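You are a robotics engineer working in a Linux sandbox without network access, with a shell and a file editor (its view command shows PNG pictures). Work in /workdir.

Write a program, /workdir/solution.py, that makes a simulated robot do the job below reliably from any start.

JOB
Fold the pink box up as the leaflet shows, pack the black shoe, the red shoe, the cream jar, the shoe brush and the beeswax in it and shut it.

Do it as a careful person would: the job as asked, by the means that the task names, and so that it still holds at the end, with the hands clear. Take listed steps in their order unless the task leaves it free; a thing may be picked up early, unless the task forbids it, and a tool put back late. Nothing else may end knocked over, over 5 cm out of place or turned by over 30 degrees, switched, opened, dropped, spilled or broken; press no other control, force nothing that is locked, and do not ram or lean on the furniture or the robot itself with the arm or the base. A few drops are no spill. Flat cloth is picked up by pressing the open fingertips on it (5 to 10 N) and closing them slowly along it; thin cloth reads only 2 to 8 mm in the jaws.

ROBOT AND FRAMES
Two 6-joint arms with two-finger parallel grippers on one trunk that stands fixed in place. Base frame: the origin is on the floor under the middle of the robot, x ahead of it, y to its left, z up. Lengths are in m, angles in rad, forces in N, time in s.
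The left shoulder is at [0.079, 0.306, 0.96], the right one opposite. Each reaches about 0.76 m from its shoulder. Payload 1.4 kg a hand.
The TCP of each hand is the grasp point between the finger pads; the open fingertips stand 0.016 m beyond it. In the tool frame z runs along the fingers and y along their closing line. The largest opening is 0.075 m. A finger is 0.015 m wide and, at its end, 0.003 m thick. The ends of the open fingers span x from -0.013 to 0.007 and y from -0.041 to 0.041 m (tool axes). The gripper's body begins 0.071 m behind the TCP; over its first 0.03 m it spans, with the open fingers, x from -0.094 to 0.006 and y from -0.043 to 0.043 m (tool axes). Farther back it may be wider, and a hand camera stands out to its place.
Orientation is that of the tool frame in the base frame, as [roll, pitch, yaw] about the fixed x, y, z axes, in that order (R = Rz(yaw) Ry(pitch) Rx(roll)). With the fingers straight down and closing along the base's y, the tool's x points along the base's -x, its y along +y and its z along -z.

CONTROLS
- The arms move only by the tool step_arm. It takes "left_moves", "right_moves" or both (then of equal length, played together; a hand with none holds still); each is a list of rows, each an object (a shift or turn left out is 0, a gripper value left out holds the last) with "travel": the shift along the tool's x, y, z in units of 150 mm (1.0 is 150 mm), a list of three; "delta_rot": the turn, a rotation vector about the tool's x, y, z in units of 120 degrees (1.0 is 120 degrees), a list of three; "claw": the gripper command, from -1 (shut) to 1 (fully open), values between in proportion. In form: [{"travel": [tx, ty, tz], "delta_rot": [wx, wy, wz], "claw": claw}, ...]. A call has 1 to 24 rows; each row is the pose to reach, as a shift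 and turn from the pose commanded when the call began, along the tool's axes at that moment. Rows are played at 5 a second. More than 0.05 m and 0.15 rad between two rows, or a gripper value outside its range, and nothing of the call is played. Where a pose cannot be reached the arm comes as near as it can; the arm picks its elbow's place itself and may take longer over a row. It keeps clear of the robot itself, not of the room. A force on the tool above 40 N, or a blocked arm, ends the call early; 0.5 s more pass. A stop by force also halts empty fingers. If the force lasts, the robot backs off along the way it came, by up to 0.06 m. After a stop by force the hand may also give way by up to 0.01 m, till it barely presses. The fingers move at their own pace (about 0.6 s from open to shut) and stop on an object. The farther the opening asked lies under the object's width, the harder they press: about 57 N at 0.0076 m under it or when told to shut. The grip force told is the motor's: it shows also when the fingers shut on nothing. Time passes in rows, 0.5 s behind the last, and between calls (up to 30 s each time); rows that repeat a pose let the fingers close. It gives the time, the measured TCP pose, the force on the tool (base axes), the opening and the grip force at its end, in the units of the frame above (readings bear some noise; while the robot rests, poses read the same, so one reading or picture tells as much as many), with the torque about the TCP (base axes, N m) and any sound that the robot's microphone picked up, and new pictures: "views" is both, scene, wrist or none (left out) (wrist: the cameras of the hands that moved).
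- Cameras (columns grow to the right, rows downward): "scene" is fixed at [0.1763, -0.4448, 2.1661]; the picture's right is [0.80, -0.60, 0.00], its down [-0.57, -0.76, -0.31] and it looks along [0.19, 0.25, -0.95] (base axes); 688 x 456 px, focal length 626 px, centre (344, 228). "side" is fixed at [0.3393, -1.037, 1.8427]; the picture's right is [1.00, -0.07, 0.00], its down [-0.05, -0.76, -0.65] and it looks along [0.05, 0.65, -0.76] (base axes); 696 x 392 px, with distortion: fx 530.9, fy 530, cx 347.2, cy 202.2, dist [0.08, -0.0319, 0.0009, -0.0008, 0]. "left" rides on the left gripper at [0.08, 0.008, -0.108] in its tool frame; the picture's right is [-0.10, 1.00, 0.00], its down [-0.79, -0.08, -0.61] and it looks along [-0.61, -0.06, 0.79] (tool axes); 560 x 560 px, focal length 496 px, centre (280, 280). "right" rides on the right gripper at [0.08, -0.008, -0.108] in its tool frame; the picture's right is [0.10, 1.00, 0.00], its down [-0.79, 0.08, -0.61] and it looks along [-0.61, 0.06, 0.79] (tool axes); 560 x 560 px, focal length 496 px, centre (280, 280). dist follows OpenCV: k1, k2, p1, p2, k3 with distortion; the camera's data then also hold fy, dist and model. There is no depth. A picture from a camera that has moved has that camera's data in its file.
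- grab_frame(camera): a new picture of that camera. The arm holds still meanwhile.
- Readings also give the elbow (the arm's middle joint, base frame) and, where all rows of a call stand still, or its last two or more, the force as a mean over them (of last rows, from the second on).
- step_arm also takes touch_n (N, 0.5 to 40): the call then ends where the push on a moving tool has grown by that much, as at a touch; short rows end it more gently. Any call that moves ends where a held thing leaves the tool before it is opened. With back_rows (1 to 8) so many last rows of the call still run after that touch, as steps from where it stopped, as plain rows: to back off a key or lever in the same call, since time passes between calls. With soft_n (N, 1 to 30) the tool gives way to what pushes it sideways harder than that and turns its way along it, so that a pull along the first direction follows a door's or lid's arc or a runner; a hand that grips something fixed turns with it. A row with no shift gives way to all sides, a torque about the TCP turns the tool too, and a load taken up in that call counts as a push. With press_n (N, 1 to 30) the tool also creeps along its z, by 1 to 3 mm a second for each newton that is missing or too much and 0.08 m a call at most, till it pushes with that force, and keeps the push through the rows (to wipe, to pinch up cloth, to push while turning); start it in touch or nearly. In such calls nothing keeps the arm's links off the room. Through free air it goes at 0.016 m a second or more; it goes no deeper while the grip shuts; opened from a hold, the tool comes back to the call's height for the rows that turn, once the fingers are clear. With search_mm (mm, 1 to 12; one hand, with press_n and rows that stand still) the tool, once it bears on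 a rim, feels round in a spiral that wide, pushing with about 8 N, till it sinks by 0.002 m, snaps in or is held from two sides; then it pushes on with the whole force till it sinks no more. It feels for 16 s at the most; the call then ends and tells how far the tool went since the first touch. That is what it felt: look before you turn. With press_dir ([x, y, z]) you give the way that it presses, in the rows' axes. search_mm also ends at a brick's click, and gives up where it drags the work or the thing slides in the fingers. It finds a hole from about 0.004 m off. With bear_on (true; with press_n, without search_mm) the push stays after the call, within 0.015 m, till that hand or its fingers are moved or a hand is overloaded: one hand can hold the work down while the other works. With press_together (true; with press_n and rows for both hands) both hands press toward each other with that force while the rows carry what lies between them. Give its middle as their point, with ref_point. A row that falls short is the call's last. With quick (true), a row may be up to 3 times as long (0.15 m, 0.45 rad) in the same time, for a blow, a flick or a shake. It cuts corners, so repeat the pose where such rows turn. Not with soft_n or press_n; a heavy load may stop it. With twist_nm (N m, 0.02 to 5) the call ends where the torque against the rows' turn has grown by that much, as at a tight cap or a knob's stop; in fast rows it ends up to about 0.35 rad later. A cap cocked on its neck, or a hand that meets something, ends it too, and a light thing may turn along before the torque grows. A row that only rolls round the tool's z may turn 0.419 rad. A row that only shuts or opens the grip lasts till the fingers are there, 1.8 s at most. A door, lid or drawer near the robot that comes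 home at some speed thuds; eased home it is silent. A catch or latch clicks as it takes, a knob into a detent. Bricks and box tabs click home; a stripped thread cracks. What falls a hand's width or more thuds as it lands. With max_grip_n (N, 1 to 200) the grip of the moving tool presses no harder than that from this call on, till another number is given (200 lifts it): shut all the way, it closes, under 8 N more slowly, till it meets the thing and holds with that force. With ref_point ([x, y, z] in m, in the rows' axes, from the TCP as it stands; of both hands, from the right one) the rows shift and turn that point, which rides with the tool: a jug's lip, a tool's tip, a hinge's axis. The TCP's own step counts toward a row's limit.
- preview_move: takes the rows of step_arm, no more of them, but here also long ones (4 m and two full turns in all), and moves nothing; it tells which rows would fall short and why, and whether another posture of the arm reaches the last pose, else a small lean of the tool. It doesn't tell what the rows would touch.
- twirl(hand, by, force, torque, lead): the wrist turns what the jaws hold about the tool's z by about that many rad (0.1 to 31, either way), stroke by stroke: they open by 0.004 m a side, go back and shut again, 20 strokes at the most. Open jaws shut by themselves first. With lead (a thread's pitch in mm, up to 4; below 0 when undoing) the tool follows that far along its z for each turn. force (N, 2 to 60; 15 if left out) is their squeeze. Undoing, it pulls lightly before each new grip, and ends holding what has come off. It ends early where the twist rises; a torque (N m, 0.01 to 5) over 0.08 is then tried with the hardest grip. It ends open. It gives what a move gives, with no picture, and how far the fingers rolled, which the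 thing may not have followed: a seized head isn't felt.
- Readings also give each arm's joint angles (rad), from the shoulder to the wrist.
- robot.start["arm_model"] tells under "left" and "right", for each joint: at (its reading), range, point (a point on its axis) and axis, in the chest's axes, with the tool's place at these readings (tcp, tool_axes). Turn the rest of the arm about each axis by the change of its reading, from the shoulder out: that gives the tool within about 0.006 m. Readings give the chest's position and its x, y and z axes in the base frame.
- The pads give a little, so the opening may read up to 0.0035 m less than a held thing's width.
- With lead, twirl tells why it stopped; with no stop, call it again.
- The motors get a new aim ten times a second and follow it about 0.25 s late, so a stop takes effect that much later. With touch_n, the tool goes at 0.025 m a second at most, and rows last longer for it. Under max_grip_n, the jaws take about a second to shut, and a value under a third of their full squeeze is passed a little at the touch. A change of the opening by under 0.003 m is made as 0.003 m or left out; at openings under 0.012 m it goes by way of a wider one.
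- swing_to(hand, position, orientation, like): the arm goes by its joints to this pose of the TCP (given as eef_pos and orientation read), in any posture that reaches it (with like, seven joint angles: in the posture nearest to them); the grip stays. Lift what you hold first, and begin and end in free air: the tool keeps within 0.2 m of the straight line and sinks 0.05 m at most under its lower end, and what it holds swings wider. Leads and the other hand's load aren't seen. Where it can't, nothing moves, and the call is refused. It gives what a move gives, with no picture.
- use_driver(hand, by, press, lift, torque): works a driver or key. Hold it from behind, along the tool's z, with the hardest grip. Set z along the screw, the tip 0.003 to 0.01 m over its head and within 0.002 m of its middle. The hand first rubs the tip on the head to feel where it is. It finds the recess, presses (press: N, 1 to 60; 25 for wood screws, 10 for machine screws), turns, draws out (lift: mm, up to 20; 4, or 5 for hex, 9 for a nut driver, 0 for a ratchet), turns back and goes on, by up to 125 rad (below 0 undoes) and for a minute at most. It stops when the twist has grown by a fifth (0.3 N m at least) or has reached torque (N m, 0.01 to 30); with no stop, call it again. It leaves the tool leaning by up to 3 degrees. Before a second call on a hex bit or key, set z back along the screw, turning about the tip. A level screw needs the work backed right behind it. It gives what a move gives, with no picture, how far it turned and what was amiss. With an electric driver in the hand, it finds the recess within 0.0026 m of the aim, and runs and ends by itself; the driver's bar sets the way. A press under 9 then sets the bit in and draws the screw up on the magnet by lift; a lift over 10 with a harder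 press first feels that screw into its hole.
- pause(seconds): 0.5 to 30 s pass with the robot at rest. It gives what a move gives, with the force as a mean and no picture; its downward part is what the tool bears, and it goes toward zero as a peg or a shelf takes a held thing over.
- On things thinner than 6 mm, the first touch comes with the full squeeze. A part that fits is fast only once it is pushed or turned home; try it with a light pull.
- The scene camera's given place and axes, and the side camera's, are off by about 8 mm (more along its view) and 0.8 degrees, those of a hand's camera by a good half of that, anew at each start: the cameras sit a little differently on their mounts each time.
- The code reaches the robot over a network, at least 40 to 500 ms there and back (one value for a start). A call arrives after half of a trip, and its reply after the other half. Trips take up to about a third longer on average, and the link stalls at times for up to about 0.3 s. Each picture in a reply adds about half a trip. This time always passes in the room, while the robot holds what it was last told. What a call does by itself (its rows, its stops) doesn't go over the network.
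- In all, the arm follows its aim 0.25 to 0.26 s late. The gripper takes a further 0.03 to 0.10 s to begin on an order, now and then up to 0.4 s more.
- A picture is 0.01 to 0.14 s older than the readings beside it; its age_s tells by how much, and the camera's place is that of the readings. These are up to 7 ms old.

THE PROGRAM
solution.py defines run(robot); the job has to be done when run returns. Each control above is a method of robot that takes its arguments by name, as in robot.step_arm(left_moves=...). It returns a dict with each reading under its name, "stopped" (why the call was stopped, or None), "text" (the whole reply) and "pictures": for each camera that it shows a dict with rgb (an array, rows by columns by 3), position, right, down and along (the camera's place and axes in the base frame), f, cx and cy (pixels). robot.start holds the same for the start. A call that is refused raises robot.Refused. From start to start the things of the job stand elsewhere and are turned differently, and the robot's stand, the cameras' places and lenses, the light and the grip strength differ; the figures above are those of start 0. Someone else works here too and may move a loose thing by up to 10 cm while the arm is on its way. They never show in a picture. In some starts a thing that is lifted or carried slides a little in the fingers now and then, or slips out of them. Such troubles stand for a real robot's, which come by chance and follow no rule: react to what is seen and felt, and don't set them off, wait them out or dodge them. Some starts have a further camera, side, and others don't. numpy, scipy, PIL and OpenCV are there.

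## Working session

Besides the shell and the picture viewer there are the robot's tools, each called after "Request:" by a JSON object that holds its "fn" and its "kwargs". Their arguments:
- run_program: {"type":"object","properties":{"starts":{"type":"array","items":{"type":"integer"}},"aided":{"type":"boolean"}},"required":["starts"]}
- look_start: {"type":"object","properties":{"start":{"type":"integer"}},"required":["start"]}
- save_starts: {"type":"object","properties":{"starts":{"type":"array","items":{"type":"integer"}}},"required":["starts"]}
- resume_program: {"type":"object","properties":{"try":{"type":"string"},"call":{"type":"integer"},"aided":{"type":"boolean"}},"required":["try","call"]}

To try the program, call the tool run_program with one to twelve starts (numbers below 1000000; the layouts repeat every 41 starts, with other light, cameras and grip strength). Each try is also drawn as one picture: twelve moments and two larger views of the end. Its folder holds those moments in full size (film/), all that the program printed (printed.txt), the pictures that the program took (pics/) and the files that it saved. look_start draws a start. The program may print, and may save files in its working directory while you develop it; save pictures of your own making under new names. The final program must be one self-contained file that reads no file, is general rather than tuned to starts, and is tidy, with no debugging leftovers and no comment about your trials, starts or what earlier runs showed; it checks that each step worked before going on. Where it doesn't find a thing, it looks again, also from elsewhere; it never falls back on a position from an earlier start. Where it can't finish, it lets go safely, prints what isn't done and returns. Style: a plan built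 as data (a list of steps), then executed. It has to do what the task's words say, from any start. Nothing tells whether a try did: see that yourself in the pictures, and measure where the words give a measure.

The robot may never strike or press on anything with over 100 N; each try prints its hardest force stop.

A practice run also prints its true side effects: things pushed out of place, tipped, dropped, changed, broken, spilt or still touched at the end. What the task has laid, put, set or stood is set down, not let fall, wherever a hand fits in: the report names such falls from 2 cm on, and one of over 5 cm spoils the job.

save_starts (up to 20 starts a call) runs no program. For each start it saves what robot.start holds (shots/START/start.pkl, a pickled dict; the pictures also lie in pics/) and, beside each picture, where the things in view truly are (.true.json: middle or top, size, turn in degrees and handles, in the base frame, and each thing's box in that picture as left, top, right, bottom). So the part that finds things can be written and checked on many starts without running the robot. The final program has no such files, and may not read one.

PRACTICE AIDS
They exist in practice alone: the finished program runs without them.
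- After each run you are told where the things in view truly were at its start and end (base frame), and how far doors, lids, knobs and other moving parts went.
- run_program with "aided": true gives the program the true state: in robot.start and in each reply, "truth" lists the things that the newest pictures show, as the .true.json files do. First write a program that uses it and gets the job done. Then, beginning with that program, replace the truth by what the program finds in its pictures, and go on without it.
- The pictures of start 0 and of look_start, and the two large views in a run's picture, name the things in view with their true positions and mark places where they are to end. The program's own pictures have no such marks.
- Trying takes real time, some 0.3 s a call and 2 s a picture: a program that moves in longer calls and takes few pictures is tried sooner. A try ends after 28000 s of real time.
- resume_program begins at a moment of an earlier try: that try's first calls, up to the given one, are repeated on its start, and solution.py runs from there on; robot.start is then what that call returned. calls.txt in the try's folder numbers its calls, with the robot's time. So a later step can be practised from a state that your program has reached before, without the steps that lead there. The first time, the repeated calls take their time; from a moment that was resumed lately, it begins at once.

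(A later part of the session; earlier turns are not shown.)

```bash
cd /workdir; cat src/h_pack.py
```

```text
# ---------------------------------------------------------------- handling the things

SLOTS = {"black shoe": (47, -24, 0), "red shoe": (47, 32, 0), "cream jar": (-82, -20, 0),
         "shoe brush": (-62, 40, 0), "beeswax": (-35, -20, 90)}
HOVER, PULL, HOPELESS = 80.0, 60.0, -8.0


class Grasp(Way):
    """The jaws take a thing across, pitched along it. If they come skewed or tilted, they turn it their way as they shut."""

    def __init__(self, name, across, pitch, along, skew=0, tilt=0, play=15):
        long, wide, high = THINGS[name]
        self.frame, self.kind = np.eye(4), (across % 180 * (long > wide), pitch, along)
        self.width = long if abs(sin(across)) > 0.9 else wide
        self.gap = min(self.width / cos(skew) + 2 * play, OPEN)
        spot = shift(z=max(high / 2, 14, 12 + self.gap / 2 * abs(sin(tilt)))) @ rz(across) @ shift(along)
        hand = DOWN @ ry(pitch) @ shift(z=10 - TIP)
        self.held, self.turn = spot @ hand, rz(skew) @ spot @ rx(tilt) @ hand
        self.cost = abs(pitch) / 10 + abs(skew) / 4 + abs(tilt) / 3 + abs(along) / 6 + (15 - play) / 4 + (self.width > wide)

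    def at(self, height, gap):
        return Pose(self.frame @ shift(z=height) @ self.turn, gap)

    def outline(self):
        return [self.at(height, self.gap) for height in (HOVER, 35, 0)]


@functools.cache
def grasps(name, plain):
    """The ways to pick a thing up, plain or of all kinds, and the ways to set it down."""
    long, wide, _ = THINGS[name]
    turns = range(0, 360, 30 if long == wide else 90 if long < 60 else 180)
    choices = list(itertools.product(turns, range(-45, 46, 15), (0,) if plain or name != "shoe brush" else (0, -17, 17)))
    skews = (0,) if long == wide else (0, -15, 15, -30, 30)
    manners = itertools.product(skews, (0,) if plain else (0, -12, 12, -24, 24), (15,) if plain else (15, 5))
    picks = [Grasp(name, *choice, *manner) for manner in manners for choice in choices]
    return Ways(picks, NOTHING), [Grasp(name, *choice, play=1) for choice in choices]


class Transfers:
    """The ways in which either hand can pick a thing up, to choose from for a goal."""

    def __init__(self, cell, name, obstacles, pose=None):
        pose = cell.things[name] if pose is None else pose
        for plain in (True, False):
            picks, places = grasps(name, plain)
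            found = {arm: picks.open_to(arm, pose, obstacles, -3 if plain else 4) for arm in cell.arms.values()}
            self.hope = max((room - pick.cost for options in found.values() for pick, room, _ in options), default=-np.inf)
            if self.hope > 8:
                break
        self.allowance = np.clip(8 - self.hope, 0, 30)      # a thing that is hard to take is taken all the same
        self.options, self.easy = [], False
        for arm, options in found.items():
            best = {pick.kind: (room, pick.given(arm, pose)) for pick, room, _ in reversed(options)}
            if best:
                self.options.append((arm, best, Ways([place for place in places if place.kind in best], NOTHING)))
            self.easy |= plain and any(abs(pick.kind[1]) <= 15 and room > 7 for room, pick in best.values())

    def best(self, goal, obstacles, least, spare):
        """The best score above the least, and the pick and the place that have it."""
        best = least, []
        for arm, picks, places in self.options:
            for place, room, _ in places.open_to(arm, goal, obstacles, spare):
                its_room, pick = picks[place.kind]
                score = min(min(room, its_room) - pick.cost + self.allowance, room)
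                if score > best[0]:
                    best = score, [pick, place.given(arm, goal)]
        return best


def hope_for(cell, name, pose=None):
    """How well a thing could be taken if the box were out of the way."""
    return max(Transfers(cell, name, np.r_[cell.fixtures, cell.loose_points(name)], pose).hope, -30)


def look_for(cell, view, name, expected):
    """A thing's pose near where it is expected, turned as little from that as can be. A grazing view tells nothing."""
    score, seen = see_thing(view, cell.world, name, [expected[:2, 3]], 26, expected[2, 3] - TABLE)
    print("  look", name, "%.2f" % score, None if seen is None else place_of(seen) - place_of(expected), "%.0f" % steepness(cell.world.camera(view)[:3, 3], expected[:3, 3]))  #D
    if score > LIKELY[name] and steepness(cell.world.camera(view)[:3, 3], expected[:3, 3]) > 38:
        return shift(*seen[:3, 3]) @ rz(place_of(expected)[2] + wrap(place_of(seen)[2] - place_of(expected)[2], min(LOOKS[name][3], 180)))


def aim_at(cell, view, name, pick):
    """Make sure that the thing still lies where the pick expects it, and let the pick follow it."""
    seen = look_for(cell, view, name, pick.frame)
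    if seen is None:
        del cell.things[name]
    else:
        cell.things[name] = seen
    expect(seen is not None and (apart(seen, pick.frame) < (20, 20)).all(), f"the {name} is not where it was")
    pick.frame = seen


def pick_up(cell, name, pick):
    arm = pick.arm
    park(cell, OTHER[arm.hand])
    aim_at(cell, peek(arm, apply(pick.frame, (0, 0, 15)), pick.at(HOVER, OPEN).tool), name, pick)
    travel(arm, pick.at(HOVER, pick.gap))
    arm.move(pick.at(45, pick.gap))
    if steepness(apply(arm.tool(), EYE), pick.frame[:3, 3]) > 45:
        aim_at(cell, cell.look(arm.hand), name, pick)
        arm.move(pick.at(40, pick.gap))
    arm.settle(1.5)
    arm.move(pick.at(0, pick.gap), step=12)
    show("astride", pick)
    expect(pick.miss()[2] < 6, f"the fingers came down on the {name}")
    arm.move(*[pick.at(0, 0.0)] * 7, max_grip_n=20)
    show("gripped", pick)
    expect(0.68 * pick.width < arm.gap() < pick.width + 9, f"the {name} is not between the jaws")
    arm.load = apply(inverse(pick.held), thing_points(name))
    arm.move(pick.at(15, 0.0), pick.at(50, 0.0), step=15, holding=True)


def set_down(cell, name, place):
    """Lower the thing to its place, allowing for how it has slid in the jaws. Tells whether it is seen to lie there."""
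    arm, goal = place.arm, place.frame
    travel(arm, place.at(50, 0.0))
    arm.settle(1.5)
    expect(arm.gap() > 10, f"the {name} slipped from the jaws")
    held = arm.tool() @ inverse(place.held)
    held = box_at(*place_of(held)) @ shift(z=held[2, 3] - TABLE)
    seen = look_for(cell, cell.look(arm.hand), name, held)
    if seen is not None:
        slid, turned = apply(inverse(arm.tool()), seen[:3, 3]) - apply(inverse(arm.tool()), held[:3, 3]), apart(seen, held)[1]
        if abs(slid[1]) < 5 and turned < 16 and max(length(slid), turned) > 3:
            place.frame = goal @ inverse(seen) @ held
    cell.things[name] = goal
    arm.move(place.at(40, 0.0), place.at(10, 0.0), place.at(-2, 0.0), step=10, holding=True)
    show("down", place)
    expect(place.miss()[2] < 13, f"the {name} did not come down to its place")
    gap = arm.gap() + 10
    arm.move(*[place.at(-1, gap)] * 3, max_grip_n=200)
    arm.load = None
    arm.move(place.at(35, gap), place.at(HOVER, gap), step=15)
    seen = look_for(cell, cell.look(arm.hand), name, goal)
    if seen is not None and (apart(seen, goal) < (20, 25)).all():
        cell.things[name] = seen
        return True
    return False


def slots(cell, name, box):
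    """A thing's places in the box: one, or two while it is empty. At the first the shoes lie to the left."""
    ends = [np.sign(pose[0, 3] * SLOTS[other][0]) for other, pose in cell.packed.items()][:1]
    x, y, yaw = SLOTS[name]
    return [box @ shift(x * end, y, CARD) @ rz(yaw) for end in ends or np.copysign(1, box[1, 0]) * np.array([1, -1])]


def take_stock(cell):
    """Count as packed what lies in the folded box, near enough to its place there."""
    box = cell.world.box()
    for name, pose in list(cell.things.items()) if cell.world.angle("inner wall") > 80 else ():
        if any((apart(pose, slot, min(LOOKS[name][3], 180)) < (22, 28)).all() for slot in slots(cell, name, box)):
            cell.packed[name] = shift(z=CARD) @ inverse(box) @ box_at(*place_of(cell.things.pop(name)))


def transfer(cell, name, pick, place):
    """Take a thing into the box or to another place on the table; if it will not go there, take it back."""
    pick_up(cell, name, pick)
    del cell.things[name]
    try:
        if set_down(cell, name, place):
            take_stock(cell)
    except (Stuck, cell.robot.Refused):
        cell.things.pop(name, None)
        if pick.arm.load is not None and pick.arm.gap() > 10:
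            set_down(cell, name, pick)
        raise
    cell.put_aside.add(name)


class Rake(Way):
    """Half-open fingers go down behind a thing, given as points, and draw it along x."""

    HEIGHT = 13.0

    def __init__(self, points, lean):
        x, _, z = points[abs(points[:, 1]) < 26].T
        behind = (x - (z - self.HEIGHT) * sin(lean) / cos(lean)).min() - 10 - FINGER_END / cos(lean)
        self.frame, self.cost = shift(behind, 0, self.HEIGHT), lean / 15
        self.turn = rz(180) @ ry(-lean) @ DOWN @ shift(z=-TIP)

    def at(self, height, pull=0.0):
        return Pose(self.frame @ shift(pull, 0, height) @ self.turn, 26.0)

    def outline(self):
        return [self.at(HOVER), self.at(40), self.at(0), self.at(0, PULL + 10), self.at(HOVER, PULL)]

    def draw(self, name):
        self.arm.move(self.at(0), step=8)
        show("behind", self)
        expect(self.miss()[2] < 8, f"the fingers came down on the {name}")
        self.arm.move(self.at(0, PULL + 10), step=8)
        show("raked", self)
        self.arm.move(self.at(4, PULL), self.at(HOVER, PULL), step=12)


class Drag(Hold):
    """Shut fingertips press on a thing that they cannot get behind, and draw it along x."""

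    def __init__(self, roll, lean):
        super().__init__((6, 0), roll, lean, (2, 0, -3), 0.0)
        self.cost += 15

    def drawn(self, height, share=0.0):
        return self.at(height, share).moved(shift(*PULL * self.frame[:3, 0]))

    def outline(self):
        return [self.at(HOVER), self.at(35), self.at(5), self.drawn(5), self.drawn(HOVER)]

    def draw(self, name):
        for height in range(THINGS[name][2] - 3, 0, -4):
            self.arm.move(self.at(height), step=6)
            show(("drag", height), self)
            if self.arm.push()[2] < -2:
                break
        self.arm.move(self.at(height, 1), self.drawn(height, 1), step=6)
        show("drawn", self)
        self.arm.move(self.drawn(height), self.drawn(HOVER), step=12)


def ways_out(cell, name):
    """The way to draw a thing toward the table's middle, if it is hard to take where it lies. Shoes are hard to hold askew."""
    if name not in cell.things or cell.drawn.count(name) > 2:
        return []
    pose, obstacles, options = cell.things[name], cell.obstacles(name), [(-np.inf, [])]
    (x, y, _), points, hope = place_of(pose), apply(pose, thing_points(name)), hope_for(cell, name)
    to_rake, to_drag = (HOPELESS, HOPELESS) if name in cell.put_aside else (16, 9) if name.endswith("shoe") else (10, HOPELESS)
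    for turn in range(-60, 61, 15) if hope < to_rake else ():
        frame = box_at(x, y, bearing(380 - x, -y / 3) + turn)
        pull = shift(*PULL * frame[:3, 0])
        here, there = apply(inverse(frame), points), apply(pull, points)
        gain = min(hope_for(cell, name, pull @ pose), 20) - hope + (max(reach_to(pose), 480) - max(reach_to(pull @ pose), 480)) / 15
        safe = cell.inside_table(there).min() > min(cell.inside_table(points).min(), 20)
        if not safe or room_to(obstacles[obstacles[:, 2] > TABLE + 8], there) < 8 or gain < (2 if hope > HOPELESS else 0):
            continue
        kinds = [Ways([Rake(here, lean) for lean in (0, 20, 35, 45, 52)], [here] * 3 + [NOTHING] * 2)]
        if hope < to_drag and not turn:
            kinds.append(Ways([Drag(roll, lean) for roll in range(0, 360, 30) for lean in range(-45, 46, 15)], NOTHING))
        gain -= abs(turn) / 20 + 5 * (Space(cell, []).room(there) < -6)
        options += [(gain + min(room, 12) - way.cost, [way.given(arm, frame)])
                    for kind in kinds for arm in cell.arms.values() for way, room, _ in kind.open_to(arm, frame, obstacles)]
    return max(options, key=lambda option: option[0])[1]


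def draw_out(cell, name, way):
    cell.drawn.append(name)
    print("== draw", name, type(way).__name__, way.arm.hand, "c%.0f" % way.cost, place_of(cell.things[name]), place_of(way.frame)[2])  #D
    park(cell, OTHER[way.arm.hand])
    high, low = way.outline()[:2]
    travel(way.arm, high)
    way.arm.move(low)
    way.arm.settle(1.5)
    way.draw(name)
    cell.things[name] = shift(*0.9 * PULL * way.frame[:3, 0]) @ cell.things[name]


def unhem(cell, name):
    for way in ways_out(cell, name):
        draw_out(cell, name, way)
        survey(cell)


class Space:
    """The part of the table that the box and the hands are going to need."""

    def __init__(self, cell, boxes, poses=()):
        points = surface(cell.world.angles(), lowest=0)
        floor = np.r_[points[points[:, 2] < 50, :2], grid(range(-100, 101, 25), range(-50, 51, 25))]
        floor = apply(np.array([cell.world.box(), *boxes]), np.c_[floor, np.zeros(len(floor))])[..., :2]
        self.floor, self.poses = cKDTree(floor.reshape(-1, 2)), stack(poses) if poses else None

    def room(self, points):
        """How much room a thing, given as points, leaves."""
        room = self.floor.query(points[:, :2])[0].min() - 14
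        return room if self.poses is None else min(room, hand_clearance(self.poses.tool, self.poses.gap, points).min() - 6)


def ways_aside(cell, name, space):
    """The pick and place that take a thing out of a space: far from the table's middle, but in easy reach."""
    obstacles = cell.obstacles(name)
    goals = box_at(*grid(np.arange(cell.near_edge + 34, 600, 25), np.arange(cell.left_edge - 34, -600, -25), range(0, 180, 30)).T)
    points = apply(goals, thing_points(name)[::3])
    crowding = np.maximum(45 - room_to(obstacles, points), 0)
    costs = np.maximum(400 - length(goals[:, :2, 3] - (390, 0)), 0) / 15 + crowding / 4 + np.maximum(abs(reach_to(goals) - 340) - 120, 0) / 8
    costs += 12 * ~in_plain_view(cell, points).all(1) + np.maximum(70 - room_to(cell.fixtures, points), 0) / 3
    usable = (cell.inside_table(points).min(1) > 8) & (crowding < 25) & (room_to(space.floor.data, points[..., :2]) > 24)
    transfers, best = Transfers(cell, name, obstacles), (-np.inf, [])
    for i in sorted(np.flatnonzero(usable), key=costs.__getitem__):
        if min(transfers.hope + transfers.allowance, 14) - costs[i] <= best[0]:
            break
        if space.room(points[i]) > 10:
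            score, ways = transfers.best(goals[i], obstacles, max(best[0] + costs[i], 0), -10)
            best = max(best, (min(score, 14) - costs[i] if ways else -np.inf, ways), key=lambda option: option[0])
    if best[1]: print("== aside", name, "%.0f" % best[0], best[1][0].arm.hand, place_of(cell.things[name]), place_of(best[1][1].frame))  #D
    return best[1]


def make_room(cell, space):
    """Put aside what lies in a space; tells whether anything did."""
    rooms = {name: space.room(apply(pose, thing_points(name))) for name, pose in cell.things.items()}
    crowding = sorted((name for name in rooms if rooms[name] < 0), key=rooms.get, reverse=True)
    for name in crowding:
        unhem(cell, name)
        ways = ways_aside(cell, name, space)
        expect(ways, f"there is no place to put the {name} aside")
        transfer(cell, name, *ways)
    return bool(crowding)
```

```bash
cd /workdir; grep -v "    see " runs/112_start324/log.txt | grep -n "STAGE\|Setback\|aside\|station\|draw\|rake\|!!\|DO\|REFUSED" | cut -c1-200 | head -120; head -12 runs/112_start324/log.txt | cut -c1-200
```

```text
1:== STAGE 0 calibrate the arms
6:== STAGE 1 bring the things within reach
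7:== draw red shoe Drag left c16 [185. 173.  96.] -16.474344386095176
8:  REFUSED 58 swing_to it found no way there; nothing moved
9:  !! 59 left hand out of reach, approached as far as the arm can: row 23 (row 23: the arm would meet the robot's body; short by 0.013 m and 0.017 rad)
10:Setback: an arm cannot follow its way
12:== draw red shoe Drag left c16 [185. 173.  96.] -16.474344386095176
13:  REFUSED 68 swing_to it found no way there; nothing moved
14:  !! 69 left hand out of reach, approached as far as the arm can: row 23 (row 23: the arm would meet the robot's body; short by 0.013 m and 0.017 rad)
15:Setback: an arm cannot follow its way
17:== draw red shoe Drag left c16 [185. 173.  96.] -16.474344386095176
18:  REFUSED 78 swing_to it found no way there; nothing moved
19:  !! 79 left hand out of reach, approached as far as the arm can: row 23 (row 23: the arm would meet the robot's body; short by 0.014 m and 0.017 rad)
20:Setback: an arm cannot follow its way
22:== STAGE 2 fold up the sides
24:== station [340.  90.  60.] 2.52
26:== aside black shoe 9 right [358. 240.  28.] [ 349. -406.  120.]
33:Setback: there is no place to put the red shoe aside
36:== station [360. 120.  60.] 2.59
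38:Setback: there is no place to put the red shoe aside
41:== station [ 300. -120.  120.] 1.99
43:== aside beeswax 8 right [ 230. -410.   39.] [ 449. -456.    0.]
51:== aside cream jar 6 right [ 429. -372.    2.] [ 549. -481.    0.]
59:== aside black shoe 6 right [ 355. -416.  -60.] [299. 269.  90.]
75:  !! 232 stopped in row 20 (left hand): the arm was blocked (hand on something outside); the commanded pose is now the measured one
76:Setback: a move was stopped (stopped in row 20 (left hand): the arm was blocked (hand on something outside); the commanded pose is now the measured one)
79:== station [ 300. -120.  120.] 2.10
82:  !! 257 stopped in row 20 (left hand): the arm was blocked (hand on something outside); the commanded pose is now the measured one
83:Setback: a move was stopped (stopped in row 20 (left hand): the arm was blocked (hand on something outside); the commanded pose is now the measured one)
86:== station [ 300. -120.  120.] 1.67
89:  !! 282 stopped in row 20 (left hand): the arm was blocked (hand on something outside); the commanded pose is now the measured one
90:Setback: a move was stopped (stopped in row 20 (left hand): the arm was blocked (hand on something outside); the commanded pose is now the measured one)
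93:== station [ 302.3 -235.4   76.5] 1.25
94:== DO right side score 7 at [ 302.3 -235.4   76.5] SideStroke l{sense-1, along0, pitch-10} Hold r{}
108:== DO right side score 14 at [ 302.5 -235.9   76.6] Clamp r{sense-1, along0, pitch0}
118:== station [ 280. -200.  105.] 1.36
123:== DO left side score 15 at [ 280.8 -202.9  104.8] SideStroke r{sense1, along0, pitch20} Hold l{}
137:== DO left side score 14 at [ 280.7 -203.7  104.8] Clamp r{sense1, along0, pitch0}
150:== STAGE 3 fold the four ears in
152:== DO right front ear score 22 at [ 286.  -219.2  107.1] Grip l{pitch120, sense1} Hold r{}
161:== station [370.  15.   0.] 2.05
163:Setback: there is no place to put the red shoe aside
166:== station [380.  75.   0.] 2.09
168:Setback: there is no place to put the red shoe aside
171:== station [370.  15.   0.] 1.90
173:Setback: there is no place to put the red shoe aside
176:== station [380.  75.   0.] 1.94
178:Setback: there is no place to put the red shoe aside
181:== station [370.  15.   0.] 1.43
183:Setback: there is no place to put the red shoe aside
186:== station [380.  75.   0.] 1.49
188:Setback: there is no place to put the red shoe aside
191:== station [320. -30. 165.] 1.47
196:== DO left front ear score 20 at [320.5 -30.5 164.9] Grip l{pitch-75, sense1} Hold r{}
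205:== DO left back ear score 22 at [322.5 -29.8 164.2] Grip r{pitch90, sense-1} Hold l{}
214:== station [390. 175. 165.] 0.53
216:== aside black shoe 14 right [299. 269.  90.] [ 324. -406.   30.]
228:== DO right back ear score 15 at [388.3 173.8 164.6] Grip l{pitch-90, sense-1} Hold r{}
236:== STAGE 4 fold the front wall up, over and into its slots
238:== station [360.  15. 165.] 0.69
243:== DO front wall score 17 at [360.   15.5 165.1] Roll l{sense-1, along0, pitch0} Hold r{}
263:  !! 621 heard: click, click
267:== STAGE 5 raise the back wall with the lid
269:== station [350.   15.  172.5] 0.81
274:== DO back wall score 22 at [349.3  15.3 172.3] LidStroke r{sense1, along0, pitch0} FrontPinch l{}
284:== STAGE 6 fold the lid's wings in
286:== station [420. 175. 135.] 0.12
288:Setback: there is no place to put the red shoe aside
291:== station [410. 105.  90.] 0.08
296:== DO right wing score 11 at [406.8 104.1  90.1] Grip l{pitch20, sense1} FrontPinch r{}
297:  REFUSED 685 swing_to it found no way there; nothing moved
306:== station [450.  170.  112.5] 0.27
311:== DO left wing score 13 at [448.2 168.1 112.4] Grip r{pitch-40, sense-1} FrontPinch l{}
319:== STAGE 7 fold the lid's flap in
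321:== station [ 380.  120. -180.] 0.54
326:== DO lid flap score 22 at [378.8 118.7 179.7] Grip r{pitch-30, sense-1} FrontPinch l{}
334:== STAGE 8 pack the things
336:== aside shoe brush 10 right [ 431. -518.    6.] [ 274. -331.   30.]
337:== DO shoe brush score 12 at [379.5 120.7 179.4] Grasp r{}(0, 0, 0) c2 Grasp r{}(0, 0, 0) c4
347:== DO beeswax score 16 at [379.7 121.  179.4] Grasp r{}(0, -30, 0) c3 Grasp r{}(0, -30, 0) c6
356:== station [ 360.   45. -180.] 2.42
361:== DO black shoe score 18 at [ 360.7   47.  -180.1] Grasp r{}(0, 0, 0) c0 Grasp r{}(0, 0, 0) c4
371:== DO cream jar score 16 at [360.9  47.7 179.9] Grasp r{}(0, -30, 0) c3 Grasp r{}(0, -30, 0) c6
380:== station [410.   45.   97.5] 0.53
385:== DO shoe brush score 16 at [415.9  48.5  97.4] Grasp r{}(0, 15, 0) c2 Grasp r{}(0, 15, 0) c5
395:Setback: there is no place for the box at which the arms can go on
398:Setback: there is no place for the box at which the arms can go on
401:Setback: there is no place for the box at which the arms can go on
404:Setback: there is no place for the box at which the arms can go on
407:Setback: there is no place for the box at which the arms can go on
410:Setback: there is no place for the box at which the arms can go on
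413:Setback: there is no place for the box at which the arms can go on
416:Setback: there is no place for the box at which the arms can go on
419:Setback: there is no place for the box at which the arms can go on
422:Setback: there is no place for the box at which the arms can go on
425:Setback: there is no place for the box at which the arms can go on
428:Setback: there is no place for the box at which the arms can go on
== STAGE 0 calibrate the arms
    see 3 scene 0.00
    see 3 scene 0.02
    see 3 scene 0.98
  survey [ 330.7 -159.9    7.3]  | 335 -161 z741 yaw8 t0  missing [] bla[-2  0] red[-3  0] cre[-6 -1] sho[-7 -1] bee[-6  0]
    see 6 left 1.01
    see 10 left 1.01
    see 14 left 0.97
    see 17 left 0.98
    see 20 left 1.00
    see 24 left 1.00
    see 27 left 0.93
```

```bash
cd /workdir; cat ck.py; grep -v "    see " runs/112_start324/log.txt | sed -n '66,94p' | cut -c1-220; grep -h -B3 "was blocked" runs/10[5-9]_*/log.txt runs/11[0-2]_*/log.txt | grep -v "    see " | grep "leg\|!!" | cut -c1-200 | head -50; sed -n 1,140p src/a_geom.py
```

```text
from vdev import *
class R:
    class Refused(Exception): pass
    start=pickle.load(open('/workdir/shots/0/start.pkl','rb'))
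def load(run,start,call):
    d=pickle.load(open(f'runs/{run:03d}_start{start}/ck_{call:04d}.pkl','rb')); cell=Cell(R); cell.world.__dict__.update(d['world']); cell.__dict__.update(d['extra'])
    for h,a in d['arms'].items():
        g=Pose(None); g.__dict__.update(a['goal']); cell.arms[h].__dict__.update(a,goal=g)
    return cell
def open_steps(cell):
    for title,adv,steps in PLAN[1:]:
        o=[s for s in steps if not s.done(cell)]
        if o: return o
  survey [ 329.  -160.     7.2]  | 335 -161 z741 yaw8 t0  missing [] red[-4  0] sho[-8 -2] bee[-8 -2] cre[-8 -2] bla[-5  0]
== leg [ 329.  -160.     7.2] [ 300. -240.   71.] 19 of 36 [(array([105.,  88.]), 15), (array([ 100., -140.]), 15)]
  check ('left', 'right') True [1.  0.1]
  survey [ 286.9 -206.7   50.1]  | 295 -207 z742 yaw50 t0  missing [] red[-4  0] sho[-8 -2] bee[-7 -3] cre[-8 -2] bla[-5  0]
== leg [ 286.9 -206.7   50.1] [ 300. -240.   80.] 9 of 24 [(array([142.,  88.]), 0), (array([-100., -140.]), 0)]
  check ('left', 'right') True [1.1 0.1]
  survey [ 300.9 -235.2   77. ]  | 309 -234 z742 yaw77 t0  missing [] red[-5  0] sho[-8 -2] bee[-7 -3] cre[-8 -2] bla[-5  0]
== leg [ 300.9 -235.2   77. ] [ 300. -120.  120.] 10 of 10 [(array([105., -91.]), 30), (array([-142.,  -94.]), 15)]
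  check ('left', 'right') True [1.6 0.1]
  !! 232 stopped in row 20 (left hand): the arm was blocked (hand on something outside); the commanded pose is now the measured one
Setback: a move was stopped (stopped in row 20 (left hand): the arm was blocked (hand on something outside); the commanded pose is now the measured one)
  survey [ 301.1 -234.8   76.9]  | 310 -234 z742 yaw77 t0  missing [] red[-5  0] sho[-8 -2] bee[-7 -3] cre[-8 -3] bla[-5  0]
CHECKPOINT 0249 call 249 t405 cpu32
== station [ 300. -120.  120.] 2.10
== leg [ 301.1 -234.8   76.9] [ 300. -120.  120.] 10 of 10 [(array([105., -91.]), 30), (array([-142.,  -94.]), 15)]
  check ('left', 'right') True [0.8 0.1]
  !! 257 stopped in row 20 (left hand): the arm was blocked (hand on something outside); the commanded pose is now the measured one
Setback: a move was stopped (stopped in row 20 (left hand): the arm was blocked (hand on something outside); the commanded pose is now the measured one)
  survey [ 301.8 -235.1   76.7]  | 310 -234 z742 yaw77 t0  missing [] red[-5  0] sho[-8 -2] bee[-7 -3] cre[-8 -3] bla[-5  0]
CHECKPOINT 0274 call 274 t445 cpu34
== station [ 300. -120.  120.] 1.67
== leg [ 301.8 -235.1   76.7] [ 300. -120.  120.] 10 of 10 [(array([105., -91.]), 30), (array([-142.,  -94.]), 15)]
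  check ('left', 'right') True [0.7 0.1]
  !! 282 stopped in row 20 (left hand): the arm was blocked (hand on something outside); the commanded pose is now the measured one
Setback: a move was stopped (stopped in row 20 (left hand): the arm was blocked (hand on something outside); the commanded pose is now the measured one)
  survey [ 302.3 -235.4   76.5]  | 311 -235 z742 yaw77 t0  missing [] red[-5  0] sho[-8 -2] bee[-7 -3] cre[-8 -3] bla[-5  0]
CHECKPOINT 0299 call 299 t485 cpu37
== station [ 302.3 -235.4   76.5] 1.25
== DO right side score 7 at [ 302.3 -235.4   76.5] SideStroke l{sense-1, along0, pitch-10} Hold r{}
  !! 128 stopped in row 2 (left hand): the arm was blocked (hand on something outside); the commanded pose is now the measured one
  !! 66 the left forearm leant on something, up to 12 N
  !! 66 stopped (right hand): the arm was blocked; the commanded pose is now the measured one
  !! 399 stopped in row 2 (left hand): the arm was blocked (hand on something outside); the commanded pose is now the measured one
  !! 447 stopped in row 16 (left hand): the arm was blocked (hand on something outside); the commanded pose is now the measured one
  !! 174 stopped in row 1 (left hand): the arm was blocked; the commanded pose is now the measured one
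  !! 223 stopped in row 2 (right hand): the arm was blocked (hand on something outside); the commanded pose is now the measured one
  !! 260 stopped in row 1 (right hand): the arm was blocked (hand on something outside); the commanded pose is now the measured one
== leg [ 380.2 -118.9 -112.7] [ 350. -135.  -90.] 6 of 6 [(array([-142.,   88.]), 30), (array([133., 175.]), 0)]
  !! 129 stopped in row 20 (left hand): the arm was blocked (hand on something outside); the commanded pose is now the measured one
  !! 271 stopped in row 1 (left hand): the arm was blocked (hand on something outside); the commanded pose is now the measured one
  !! 305 stopped in row 17 (left hand): the arm was blocked (hand on something outside); the commanded pose is now the measured one
== leg [367.7  76.6 -56.9] [350. 135. -90.] 8 of 8 [(array([-133.,  175.]), 0), (array([142.,  88.]), 30)]
  !! 146 stopped in row 20 (right hand): the arm was blocked (hand on something outside); the commanded pose is now the measured one
  !! 162 stopped in row 1 (left hand): the arm was blocked (hand on something outside); the commanded pose is now the measured one
== leg [ 300.9 -235.2   77. ] [ 300. -120.  120.] 10 of 10 [(array([105., -91.]), 30), (array([-142.,  -94.]), 15)]
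  !! 232 stopped in row 20 (left hand): the arm was blocked (hand on something outside); the commanded pose is now the measured one
== leg [ 301.1 -234.8   76.9] [ 300. -120.  120.] 10 of 10 [(array([105., -91.]), 30), (array([-142.,  -94.]), 15)]
  !! 257 stopped in row 20 (left hand): the arm was blocked (hand on something outside); the commanded pose is now the measured one
== leg [ 301.8 -235.1   76.7] [ 300. -120.  120.] 10 of 10 [(array([105., -91.]), 30), (array([-142.,  -94.]), 15)]
  !! 282 stopped in row 20 (left hand): the arm was blocked (hand on something outside); the commanded pose is now the measured one
"""Fold the pink box from its flat blank, pack five things into it and shut it.

Lengths are in mm and poses are 4x4 matrices. Angles are in degrees, but for joint angles (rad).
The geometry works on whole arrays of poses at once.
"""
import contextlib
import copy
import functools
import itertools
import re

import cv2
import numpy as np
from scipy.ndimage import map_coordinates, maximum_filter1d
from scipy.spatial import cKDTree
from scipy.spatial.transform import Rotation

HANDS = ("left", "right")
OTHER = {"left": "right", "right": "left"}
SIDE = {"left": 1, "right": -1}
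TABLE = 740.0
ENDS = ("left", "right")
NOTHING = np.zeros((0, 3))
THINGS = {"black shoe": (112, 45, 30), "red shoe": (112, 45, 30), "cream jar": (44, 44, 30),
          "shoe brush": (85, 26, 26), "beeswax": (50, 30, 22)}
ROUNDNESS = {"black shoe": 2.5, "red shoe": 2.5, "cream jar": 2}       # the norm in which an outline is a circle


class Stuck(Exception):
    """A step cannot be finished."""


def expect(condition, trouble):
    if not condition:
        raise Stuck(trouble)


# ---------------------------------------------------------------- poses

def sin(degrees):
    return np.sin(np.radians(degrees))


def cos(degrees):
    return np.cos(np.radians(degrees))


def bearing(x, y):
    return np.degrees(np.arctan2(y, x))


def wrap(degrees, period=360.0):
    return (degrees + period / 2) % period - period / 2


def length(vectors):
    return np.linalg.norm(vectors, axis=-1)


def unit(vectors):
    return vectors / (length(vectors)[..., None] + 1e-12)


def shift(x=0.0, y=0.0, z=0.0):
    pose = np.zeros(np.broadcast(x, y, z).shape + (1, 1)) + np.eye(4)
    pose[..., 0, 3], pose[..., 1, 3], pose[..., 2, 3] = x, y, z
    return pose


def _about(i, j, degrees):
    pose = np.zeros(np.shape(degrees) + (1, 1)) + np.eye(4)
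    pose[..., i, i] = pose[..., j, j] = cos(degrees)
    pose[..., j, i] = sin(degrees)
    pose[..., i, j] = -pose[..., j, i]
    return pose


def rx(degrees):
    return _about(1, 2, degrees)


def ry(degrees):
    return _about(2, 0, degrees)


def rz(degrees):
    return _about(0, 1, degrees)


def pose_of(axes, position=(0, 0, 0)):
    pose = shift(*position)
    pose[:3, :3] = axes
    return pose


def nudge(six):
    """The pose of a shift (mm) and a rotation vector (degrees)."""
    return pose_of(cv2.Rodrigues(np.radians(six[3:6]))[0], six[:3])


def inverse(pose):
    result = pose.copy()
    result[..., :3, :3] = pose[..., :3, :3].swapaxes(-1, -2)
    result[..., :3, 3:] = -result[..., :3, :3] @ pose[..., :3, 3:]
    return result


def apply(pose, points):
    offset = pose[..., :3, 3]
    return np.asarray(points, float) @ pose[..., :3, :3].swapaxes(-1, -2) + (offset if np.ndim(points) == 1 else offset[..., None, :])


def turn_of(pose):
    return Rotation.from_matrix(pose[:3, :3]).as_rotvec(degrees=True)


def blend(a, b, share):
    step = inverse(a) @ b
    return a @ nudge(np.r_[step[:3, 3], turn_of(step)] * share)


def box_at(x, y, yaw):
    return shift(x, y, TABLE) @ rz(yaw)


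def place_of(pose):
    return np.array([*pose[:2, 3], bearing(*pose[:2, 0])])


def apart(this, that, period=360):
    """How far two things on the table are from each other, in mm and in degrees."""
    step = place_of(this) - place_of(that)
    return np.array([length(step[:2]), abs(wrap(step[2], period))])


def room_to(obstacles, points, enough=70):
    """How far each set of points keeps from the obstacles."""
    return np.minimum(cKDTree(obstacles).query(points, distance_upper_bound=enough)[0].min(-1), enough)
```

```bash
cd /workdir; sed -n 140,270p src/a_geom.py; sed -n 222,234p runs/112_start324/calls.txt; cat > t_tmp.py <<'E'
from ck import *
for run,start,call,goal in ((112,324,249,(300,-120,120)),):
    cell=load(run,start,call)
    boxes=Routes(cell).to(box_at(*goal)); count,presses=best_slide(cell,boxes)
    for p in presses:
        poses=stack([p.at(boxes[0],60),*p.along(boxes[:count])])
        e,c,m=p.arm.plan(poses)
        print(p.arm.hand,p.spot,p.lean,'margin',m)
        print(' offs',length(forward(p.arm.hand,c)[:,:3,3]-forward(p.arm.hand,e)[:,:3,3]))
        print(' dq',np.round(c-e,2)[[1,-1]])
        print(' q',np.round(np.degrees(e),0)[[0,1,2,3,-1]])
        print(' pts',poses.point())
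        print(' inside',cell.inside_table(poses.point()))
E
python3 t_tmp.py
```

```text
def grid(*axes):
    return np.array(list(itertools.product(*axes)), float)


# ---------------------------------------------------------------- kinematics

DOWN = ry(180)                      # fingers straight down, closing along y
TIP = 16.0                          # the fingertips' place along the tool's z
OPEN = 75.0
UPPER_ARM, FOREARM, FOREARM_DROP, WRIST = 264.0, 245.0, 60.0, 74.0
LOWER_ARM, ELBOW_ZERO = np.hypot(FOREARM, FOREARM_DROP), 90 - bearing(FOREARM, FOREARM_DROP)
FOOT = {hand: shift(60, 300 * SIDE[hand], 960) for hand in HANDS}
LINK_STEPS = (shift(), shift(20), shift(z=UPPER_ARM), shift(FOREARM, 0, FOREARM_DROP), shift(WRIST), shift())
FLANGE = ry(90) @ shift(44.0, 0, 166.4)
AXES = (2, 1, 1, 1, 2, 0)
LOW = np.array([-2.58, -1.536, -1.536, -1.536, -1.536, -2.059])
HIGH = np.array([2.58, 2.059, 1.483, 1.536, 1.536, 2.059])
STIFFNESS = np.array([80e3, 80e3, 80e3, 10e3, 10e3, 10e3])      # N mm / rad
FLEX = np.array([0.5, 0.5, 1.0, 15.0, 15.0, 15.0]) * 1e-6       # rad / N mm, unseen by the motors
LOAD_FLEX = 0.4 * FLEX
FRICTION = np.array([0.004, 0.0045, 0.004, 0.005, 0.005, 0.005])  # rad by which a joint trails
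LINK_WEIGHTS = ((1, (0, 0, 132), 12.8), (2, (122, 0, 30), 9.8), (3, (0, 0, 0), 4.4),
                (4, (0, 0, 0), 3.9), (6, (-30, 0, -100), 7.4))


def links(hand, q):
    """The frames of the six joints and of the tool."""
    frames, frame = [], FOOT[hand]
    for step, axis, angle in zip(LINK_STEPS, AXES, np.moveaxis(np.degrees(q), -1, 0)):
        frame = frame @ step @ (rx, ry, rz)[axis](angle)
        frames.append(frame)
    return frames + [frame @ FLANGE]


def forward(hand, q):
    return links(hand, q)[6]


def solve(hand, pose):
    """The joint angles for a tool pose."""
    wrist = inverse(FOOT[hand]) @ pose @ inverse(FLANGE)
    x, y, z = np.moveaxis(wrist[..., :3, 3], -1, 0)
    swivel = bearing(x, y)
    axes = rz(-swivel) @ wrist
    pitch, yaw = bearing(axes[..., 0, 0], -axes[..., 2, 0]), np.degrees(np.arcsin(np.clip(axes[..., 1, 0], -1, 1)))
    rest = rz(-yaw) @ ry(-pitch) @ axes
    out, up = np.hypot(x, y) - 20 - WRIST * cos(pitch), z + WRIST * sin(pitch)
    bend = np.degrees(np.arccos(np.clip((out ** 2 + up ** 2 - UPPER_ARM ** 2 - LOWER_ARM ** 2) / (2 * UPPER_ARM * LOWER_ARM), -1, 1)))
    shoulder, elbow = bearing(up, out) - bearing(UPPER_ARM + LOWER_ARM * cos(bend), LOWER_ARM * sin(bend)), bend - ELBOW_ZERO
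    return np.radians(np.stack([swivel, shoulder, elbow, wrap(pitch - shoulder - elbow), yaw,
                                bearing(rest[..., 1, 1], rest[..., 2, 1])], -1))


def slack(q):
    """How far joint angles lie inside the arm's limits, in mm or in hundredths of a radian; below 0 is out of reach."""
    bend = np.maximum(np.degrees(q[..., 2]) + ELBOW_ZERO, 0)
    span = np.hypot(UPPER_ARM + LOWER_ARM * cos(bend), LOWER_ARM * sin(bend))
    return np.minimum(100 * np.minimum(q - LOW, HIGH - q).min(-1), UPPER_ARM + LOWER_ARM - 4 - span)


def reach_to(pose):
    """How far out a pose lies from the nearer arm's foot."""
    return np.min([length((pose - foot)[..., :2, 3]) for foot in FOOT.values()], 0)


def torques(frames, point, force):
    """The joint torques with which the arm exerts a force at a point."""
    origins = np.stack([frame[..., :3, 3] for frame in frames[:6]], -2)
    axes = np.stack([frame[..., :3, axis] for frame, axis in zip(frames, AXES)], -2)
    return (np.cross(point[..., None, :] - origins, np.asarray(force)[..., None, :]) * axes).sum(-1)


def sag(frames):
    """How far the links bend beyond the motors under their own weight."""
    return FLEX * sum(torques(frames, apply(frames[link], centre), (0, 0, -weight)) * (np.arange(6) <= link)
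                      for link, centre, weight in LINK_WEIGHTS)


# The arm as balls (centre and radius), link by link. The jaws' balls are counted from the pad.
JAW_BALLS = np.array([(7, 1, 9, 0), (-15, 19, -19, 0), (-65, 32, -50, 0), (16, 9, -53, 2)])
LINK_BALLS = {6: np.array([(-93, 50, -69, 1), (-93, -50, -69, 1), (-59, 50, -92, 0), (-59, -50, -92, 0), (-12, 48, -81, 0),
                           (-12, -48, -81, 0), (-103, 0, -84, 2), (-28, 0, -133, 26), (-40, 0, -165, 28), (-54, 0, -153, 30),
                           (10, 0, -118, 0), (47, 0, -128, 2), (87, 0, -125, 9)]),
              4: np.array([(-4, 0, -16, 33)]),
              3: np.array([(10, 0, 0, 52), (78, 0, 60, 37), (57, 0, 59, 36), (-5, 29, 7, 26), (-5, -29, 7, 26), (72, 0, 38, 34)]),
              2: np.array([(212, 0, 52, 43), (175, 0, 53, 36), (143, 0, 75, 41), (100, 0, 59, 33), (25, 0, 68, 80), (-4, 0, 2, 62)])}
RADII = np.concatenate([JAW_BALLS, JAW_BALLS, *LINK_BALLS.values()])[:, 3].astype(np.float32)
BEHIND_HAND = slice(2 * len(JAW_BALLS) + len(LINK_BALLS[6]), None)
BEAM = np.array([(-100, -430, 806), (162, 430, 870)])           # it carries the arms
COLUMN = 78.0                                                   # the radius of what the beam stands on
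ROUND_BEAM = BEAM + [(0, 0, -24), (4, 0, 0)]                    # what the arms keep out of


def balls(frames, gap):
    jaw = JAW_BALLS[:, :3] + np.multiply.outer(gap, [(0, 0.5, 0)])
    return np.concatenate([apply(frames[6], jaw), apply(frames[6], jaw * (1, -1, 1))]
                          + [apply(frames[link], group[:, :3]) for link, group in LINK_BALLS.items()], -2).astype(np.float32)


def distance_to(block, points):
    return length(np.maximum(np.maximum(block[0] - points, points - block[1]), 0))


# The hand more finely: a finger's far edge and thickness along the tool's z, and the blocks behind the fingers.
FINGER_Z, FINGER_EDGE, FINGER_BACK = (-40, -31, -12, TIP), (-94, -45, -27, -6.3), (24, 15.4, 7.5, 2.7)
BLOCKS = np.array([((-94, -45, -90), (7, 45, -62)), ((-76, -32, -200), (-12, 32, -85)), ((0, -20, -138), (98, 20, -104))])


def hand_clearance(tool, gap, points):
    """How far the hand is from the nearest of the points."""
    if not len(points):
        return np.full(np.shape(gap), np.inf)
    x, y, z = np.moveaxis(apply(inverse(tool), points).astype(np.float32), -1, 0)
    aside = abs(y) - np.asarray(gap)[..., None] / 2
    parts = [(0.75 * (np.interp(z, FINGER_Z, FINGER_EDGE) - x), x - 6.6, -aside, aside - np.interp(z, FINGER_Z, FINGER_BACK), z - TIP, -70 - z)]
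    parts += [(low[0] - x, x - high[0], abs(y) - high[1], low[2] - z, z - high[2]) for low, high in BLOCKS.astype(np.float32)]
    return np.min([functools.reduce(np.maximum, sides).min(-1) for sides in parts], 0)


def hand_bottom(tool, gap):
    """The height of the hand's lowest point, its fingers aside."""
    up = tool[..., 2, :3]
    knuckles = np.minimum(-94 * up[..., 0], 6.6 * up[..., 0]) - abs(up[..., 1]) * (gap / 2 + 24) - 40 * up[..., 2]
    blocks = (BLOCKS * up[..., None, None, :]).min(-2).sum(-1).min(-1)
    return tool[..., 2, 3] + np.minimum(knuckles, blocks)


222 370.3 s swing_to
223 371.6 s step_arm
224 373.1 s swing_to
225 374.6 s step_arm
226 375.7 s pause
227 375.9 s grab_frame
228 377.5 s step_arm
229 382.7 s step_arm
230 384.3 s step_arm
231 385.6 s step_arm
232 387.0 s step_arm
233 388.3 s step_arm
234 389.6 s step_arm
left [105. -91.   3.] 30 margin [ 42.6  49.7  71.3  92.8 114.  122.1 114.5 103.9  94.   84.6  75.8]
 offs [ 0.  94.3 92.5 90.8 89.1 87.4 85.8 84.3 82.8 81.4 80. ]
 dq [[0.  0.1 0.1 0.2 0.  0. ]
 [0.  0.1 0.1 0.2 0.  0. ]]
 q [[-50.  55. -27.  32.  -3.  -2.]
 [-51.  61. -23.  23.  -3.  -2.]
 [-50.  56. -14.  18.  -3.  -2.]
 [-49.  52.  -5.  14.  -3.  -2.]
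 [-45.  30.  39.  -7.  -3.  -2.]]
 pts [[ 413.6 -153.2  803. ]
 [ 413.6 -153.2  743. ]
 [ 406.3 -131.4  743. ]
 [ 398.2 -110.1  743. ]
 [ 389.4  -89.6  743. ]
 [ 380.1  -69.8  743. ]
 [ 370.2  -50.8  743. ]
 [ 359.7  -32.6  743. ]
 [ 348.9  -15.4  743. ]
 [ 337.7    1.   743. ]
 [ 326.3   16.4  743. ]]
 inside [248.6 248.6 241.3 233.2 224.4 215.1 205.2 194.7 183.9 172.7 161.3]
right [-142.  -94.    3.] 15 margin [ 80.6  72.9  76.3  79.9  84.   88.4  93.2  98.4 103.9 109.9 116.3]
 offs [ 0.  21.2 20.7 20.7 20.9 21.2 21.6 22.1 22.7 23.4 23.9]
 dq [[ 0.   0.   0.  -0.   0.1  0. ]
 [ 0.   0.   0.  -0.   0.1  0. ]]
 q [[-17.  13.  38.  20.  -1.   0.]
 [-17.  24.  42.   6.  -1.  -0.]
 [-14.  25.  41.   7.  -1.   0.]
 [-10.  26.  38.   7.  -1.   0.]
 [ 16.  38.  18.  17.  -0.   1.]]
 pts [[ 360.3 -394.4  803. ]
 [ 360.3 -394.4  743. ]
 [ 373.3 -376.2  743. ]
 [ 385.9 -356.8  743. ]
 [ 397.8 -336.5  743. ]
 [ 409.  -315.1  743. ]
 [ 419.5 -292.8  743. ]
 [ 429.1 -269.7  743. ]
 [ 437.9 -245.8  743. ]
 [ 445.6 -221.2  743. ]
 [ 452.4 -196.   743. ]]
 inside [195.3 195.3 208.3 220.9 232.8 244.  254.5 264.1 272.9 280.6 287.4]
```

```bash
cd /workdir; for f in $(grep -l "was blocked" runs/10[5-9]_*/log.txt runs/11[0-2]_*/log.txt); do echo "#### $f"; grep -v "    see " $f | awk '/== DO|== leg/{d=$0} {if($0 ~ /!! .*was blocked/){print d; print p; print $0} p=$0}' | cut -c1-170; done; echo; grep -h "^Setback" runs/10[89]_*/log.txt runs/11[12]_*/log.txt | cut -c1-70 | sed 's/[0-9]\+/N/g' | sort | uniq -c | sort -rn
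```

```text
#### runs/106_start104/log.txt
== DO right side score 15 at [ 372.4 -118.6  120.7] SideStroke l{sense-1, along0, pitch20} Hold r{}
  127 14 tip [40.2  8.4] P [-10.8   0.4   2.3] g75.1/2 SL39 SR12
  !! 128 stopped in row 2 (left hand): the arm was blocked (hand on something outside); the commanded pose is now the measured one
#### runs/107_start130/log.txt
== leg [ 489.4 -166.2   12.2] [ 350.  -150.    97.5] 19 of 19 [(array([-105.,   88.]), 30), (array([ 100., -140.]), 30)]
  !! 66 the left forearm leant on something, up to 12 N
  !! 66 stopped (right hand): the arm was blocked; the commanded pose is now the measured one
#### runs/107_start133/log.txt
== DO right side score 16 at [ 375.  -120.5  120.5] SideStroke l{sense-1, along0, pitch20} Hold r{}
  398 10 tip [40.9  2.5] P [-10.4  -0.4   2.8] g75.1/0 SL44 SR5
  !! 399 stopped in row 2 (left hand): the arm was blocked (hand on something outside); the commanded pose is now the measured one
== DO right side score 17 at [ 399.4 -146.7  120.3] SideStroke l{sense-1, along0, pitch20} Hold r{}
  check ['left', 'right'] True [0.3 0.4]
  !! 447 stopped in row 16 (left hand): the arm was blocked (hand on something outside); the commanded pose is now the measured one
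#### runs/108_start128/log.txt
== DO right side score 18 at [ 395.3 -147.1   57.5] SideStroke l{sense-1, along0, pitch-20} Hold r{}
  173 18 tip [39.9 11.8] P [-11.3  -0.2   1.9] g75.1/0 SR16
  !! 174 stopped in row 1 (left hand): the arm was blocked; the commanded pose is now the measured one
#### runs/109_start242/log.txt
== DO left side score 17 at [335.7 145.5  67.3] SideStroke r{sense1, along0, pitch20} Hold l{}
  222 10 tip [40.9  3. ] P [-10.9   0.1   2.4] g74.9/2 SL5
  !! 223 stopped in row 2 (right hand): the arm was blocked (hand on something outside); the commanded pose is now the measured one
== DO left side score 18 at [335.7 143.7  67.3] SideStroke r{sense1, along0, pitch20} Hold l{}
  259 26 tip [38.6 13.3] P [-10.6   0.3   2.5] g74.9/1 SL20
  !! 260 stopped in row 1 (right hand): the arm was blocked (hand on something outside); the commanded pose is now the measured one
#### runs/111_start269/log.txt
== leg [ 380.2 -118.9 -112.7] [ 350. -135.  -90.] 6 of 6 [(array([-142.,   88.]), 30), (array([133., 175.]), 0)]
  check ('left', 'right') True [2. 0.]
  !! 129 stopped in row 20 (left hand): the arm was blocked (hand on something outside); the commanded pose is now the measured one
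== DO right side score 13 at [ 415.2 -136.5  131.4] SideStroke l{sense-1, along0, pitch20} Hold r{}
  270 18 tip [38.5 10.2] P [-10.8   0.1   2.8] g75.0/0 SL46 SR15
  !! 271 stopped in row 1 (left hand): the arm was blocked (hand on something outside); the commanded pose is now the measured one
== DO right side score 14 at [ 416.2 -137.2  131.3] SideStroke l{sense-1, along0, pitch20} Hold r{}
  check ['left', 'right'] True [0.3 0.2]
  !! 305 stopped in row 17 (left hand): the arm was blocked (hand on something outside); the commanded pose is now the measured one
#### runs/112_start290/log.txt
== leg [367.7  76.6 -56.9] [350. 135. -90.] 8 of 8 [(array([-133.,  175.]), 0), (array([142.,  88.]), 30)]
  check ('left', 'right') True [1.9 0.1]
  !! 146 stopped in row 20 (right hand): the arm was blocked (hand on something outside); the commanded pose is now the measured one
#### runs/112_start309/log.txt
== DO right side score 19 at [ 344.2 -133.7  114.4] SideStroke l{sense-1, along0, pitch20} Hold r{}
  161 18 tip [39.3  9.9] P [-10.8   0.4   3.3] g75.0/1 SR14
  !! 162 stopped in row 1 (left hand): the arm was blocked (hand on something outside); the commanded pose is now the measured one
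#### runs/112_start324/log.txt
== leg [ 300.9 -235.2   77. ] [ 300. -120.  120.] 10 of 10 [(array([105., -91.]), 30), (array([-142.,  -94.]), 15)]
  check ('left', 'right') True [1.6 0.1]
  !! 232 stopped in row 20 (left hand): the arm was blocked (hand on something outside); the commanded pose is now the measured one
== leg [ 301.1 -234.8   76.9] [ 300. -120.  120.] 10 of 10 [(array([105., -91.]), 30), (array([-142.,  -94.]), 15)]
  check ('left', 'right') True [0.8 0.1]
  !! 257 stopped in row 20 (left hand): the arm was blocked (hand on something outside); the commanded pose is now the measured one
== leg [ 301.8 -235.1   76.7] [ 300. -120.  120.] 10 of 10 [(array([105., -91.]), 30), (array([-142.,  -94.]), 15)]
  check ('left', 'right') True [0.7 0.1]
  !! 282 stopped in row 20 (left hand): the arm was blocked (hand on something outside); the commanded pose is now the measured one

     40 Setback: the fingers did not hook over the lid's rim
     28 Setback: there is no place for the box at which the arms can go on
     26 Setback: an arm cannot follow its way
     25 Setback: the hand did not get hold of the box
     20 Setback: the inner wall slipped off the finger
     17 Setback: the box is not where it was
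     15 Setback: it found no way there; nothing moved
     14 Setback: the black shoe is not between the jaws
     13 Setback: the hands cannot move the box on
     10 Setback: the beeswax is not where it was
      9 Setback: there is no place to put the red shoe aside
      9 Setback: the arms cannot reach what is to be done
      6 Setback: the lid has come open again
      5 Setback: the left side slipped off the finger
      5 Setback: the left side is not between the jaws
      5 Setback: a move was stopped (stopped in row N (left hand): the arm wa
      4 Setback: the inner wall does not go down into the box
      3 Setback: the shoe brush is not where it was
      3 Setback: the right side slipped off the finger
      3 Setback: the red shoe is not between the jaws
      3 Setback: the front wall slipped off the finger
      3 Setback: a move was stopped (stopped in row N (right hand): the held t
      3 Setback: a move was stopped (stopped in row N (left hand): the arm was
      2 Setback: the red shoe slipped from the jaws
      2 Setback: the inner wall's tabs did not click into their slots
      2 Setback: the fingers came down on the black shoe
      2 Setback: the cream jar is not where it was
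      2 Setback: the box cannot be made out
      2 Setback: the black shoe is not where it was
      2 Setback: the black shoe did not come down to its place
      2 Setback: a move was stopped (stopped in row N (right hand): the arm wa
      1 Setback: there is no place to put the black shoe aside
      1 Setback: the shoe brush is not between the jaws
      1 Setback: the shoe brush did not come down to its place
      1 Setback: the red shoe is not where it was
      1 Setback: the left arm's calibration did not come out
      1 Setback: the left arm cannot reach its place
      1 Setback: the fingers did not get under the lid
      1 Setback: a move was stopped (stopped in row N (right hand): the held 
      1 Setback: a move was stopped (stopped in row N (right hand): the arm w
      1 Setback: a move was stopped (stopped in row N (left hand): the held th
      1 Setback: a move was stopped (stopped in row N (left hand): the force 
```

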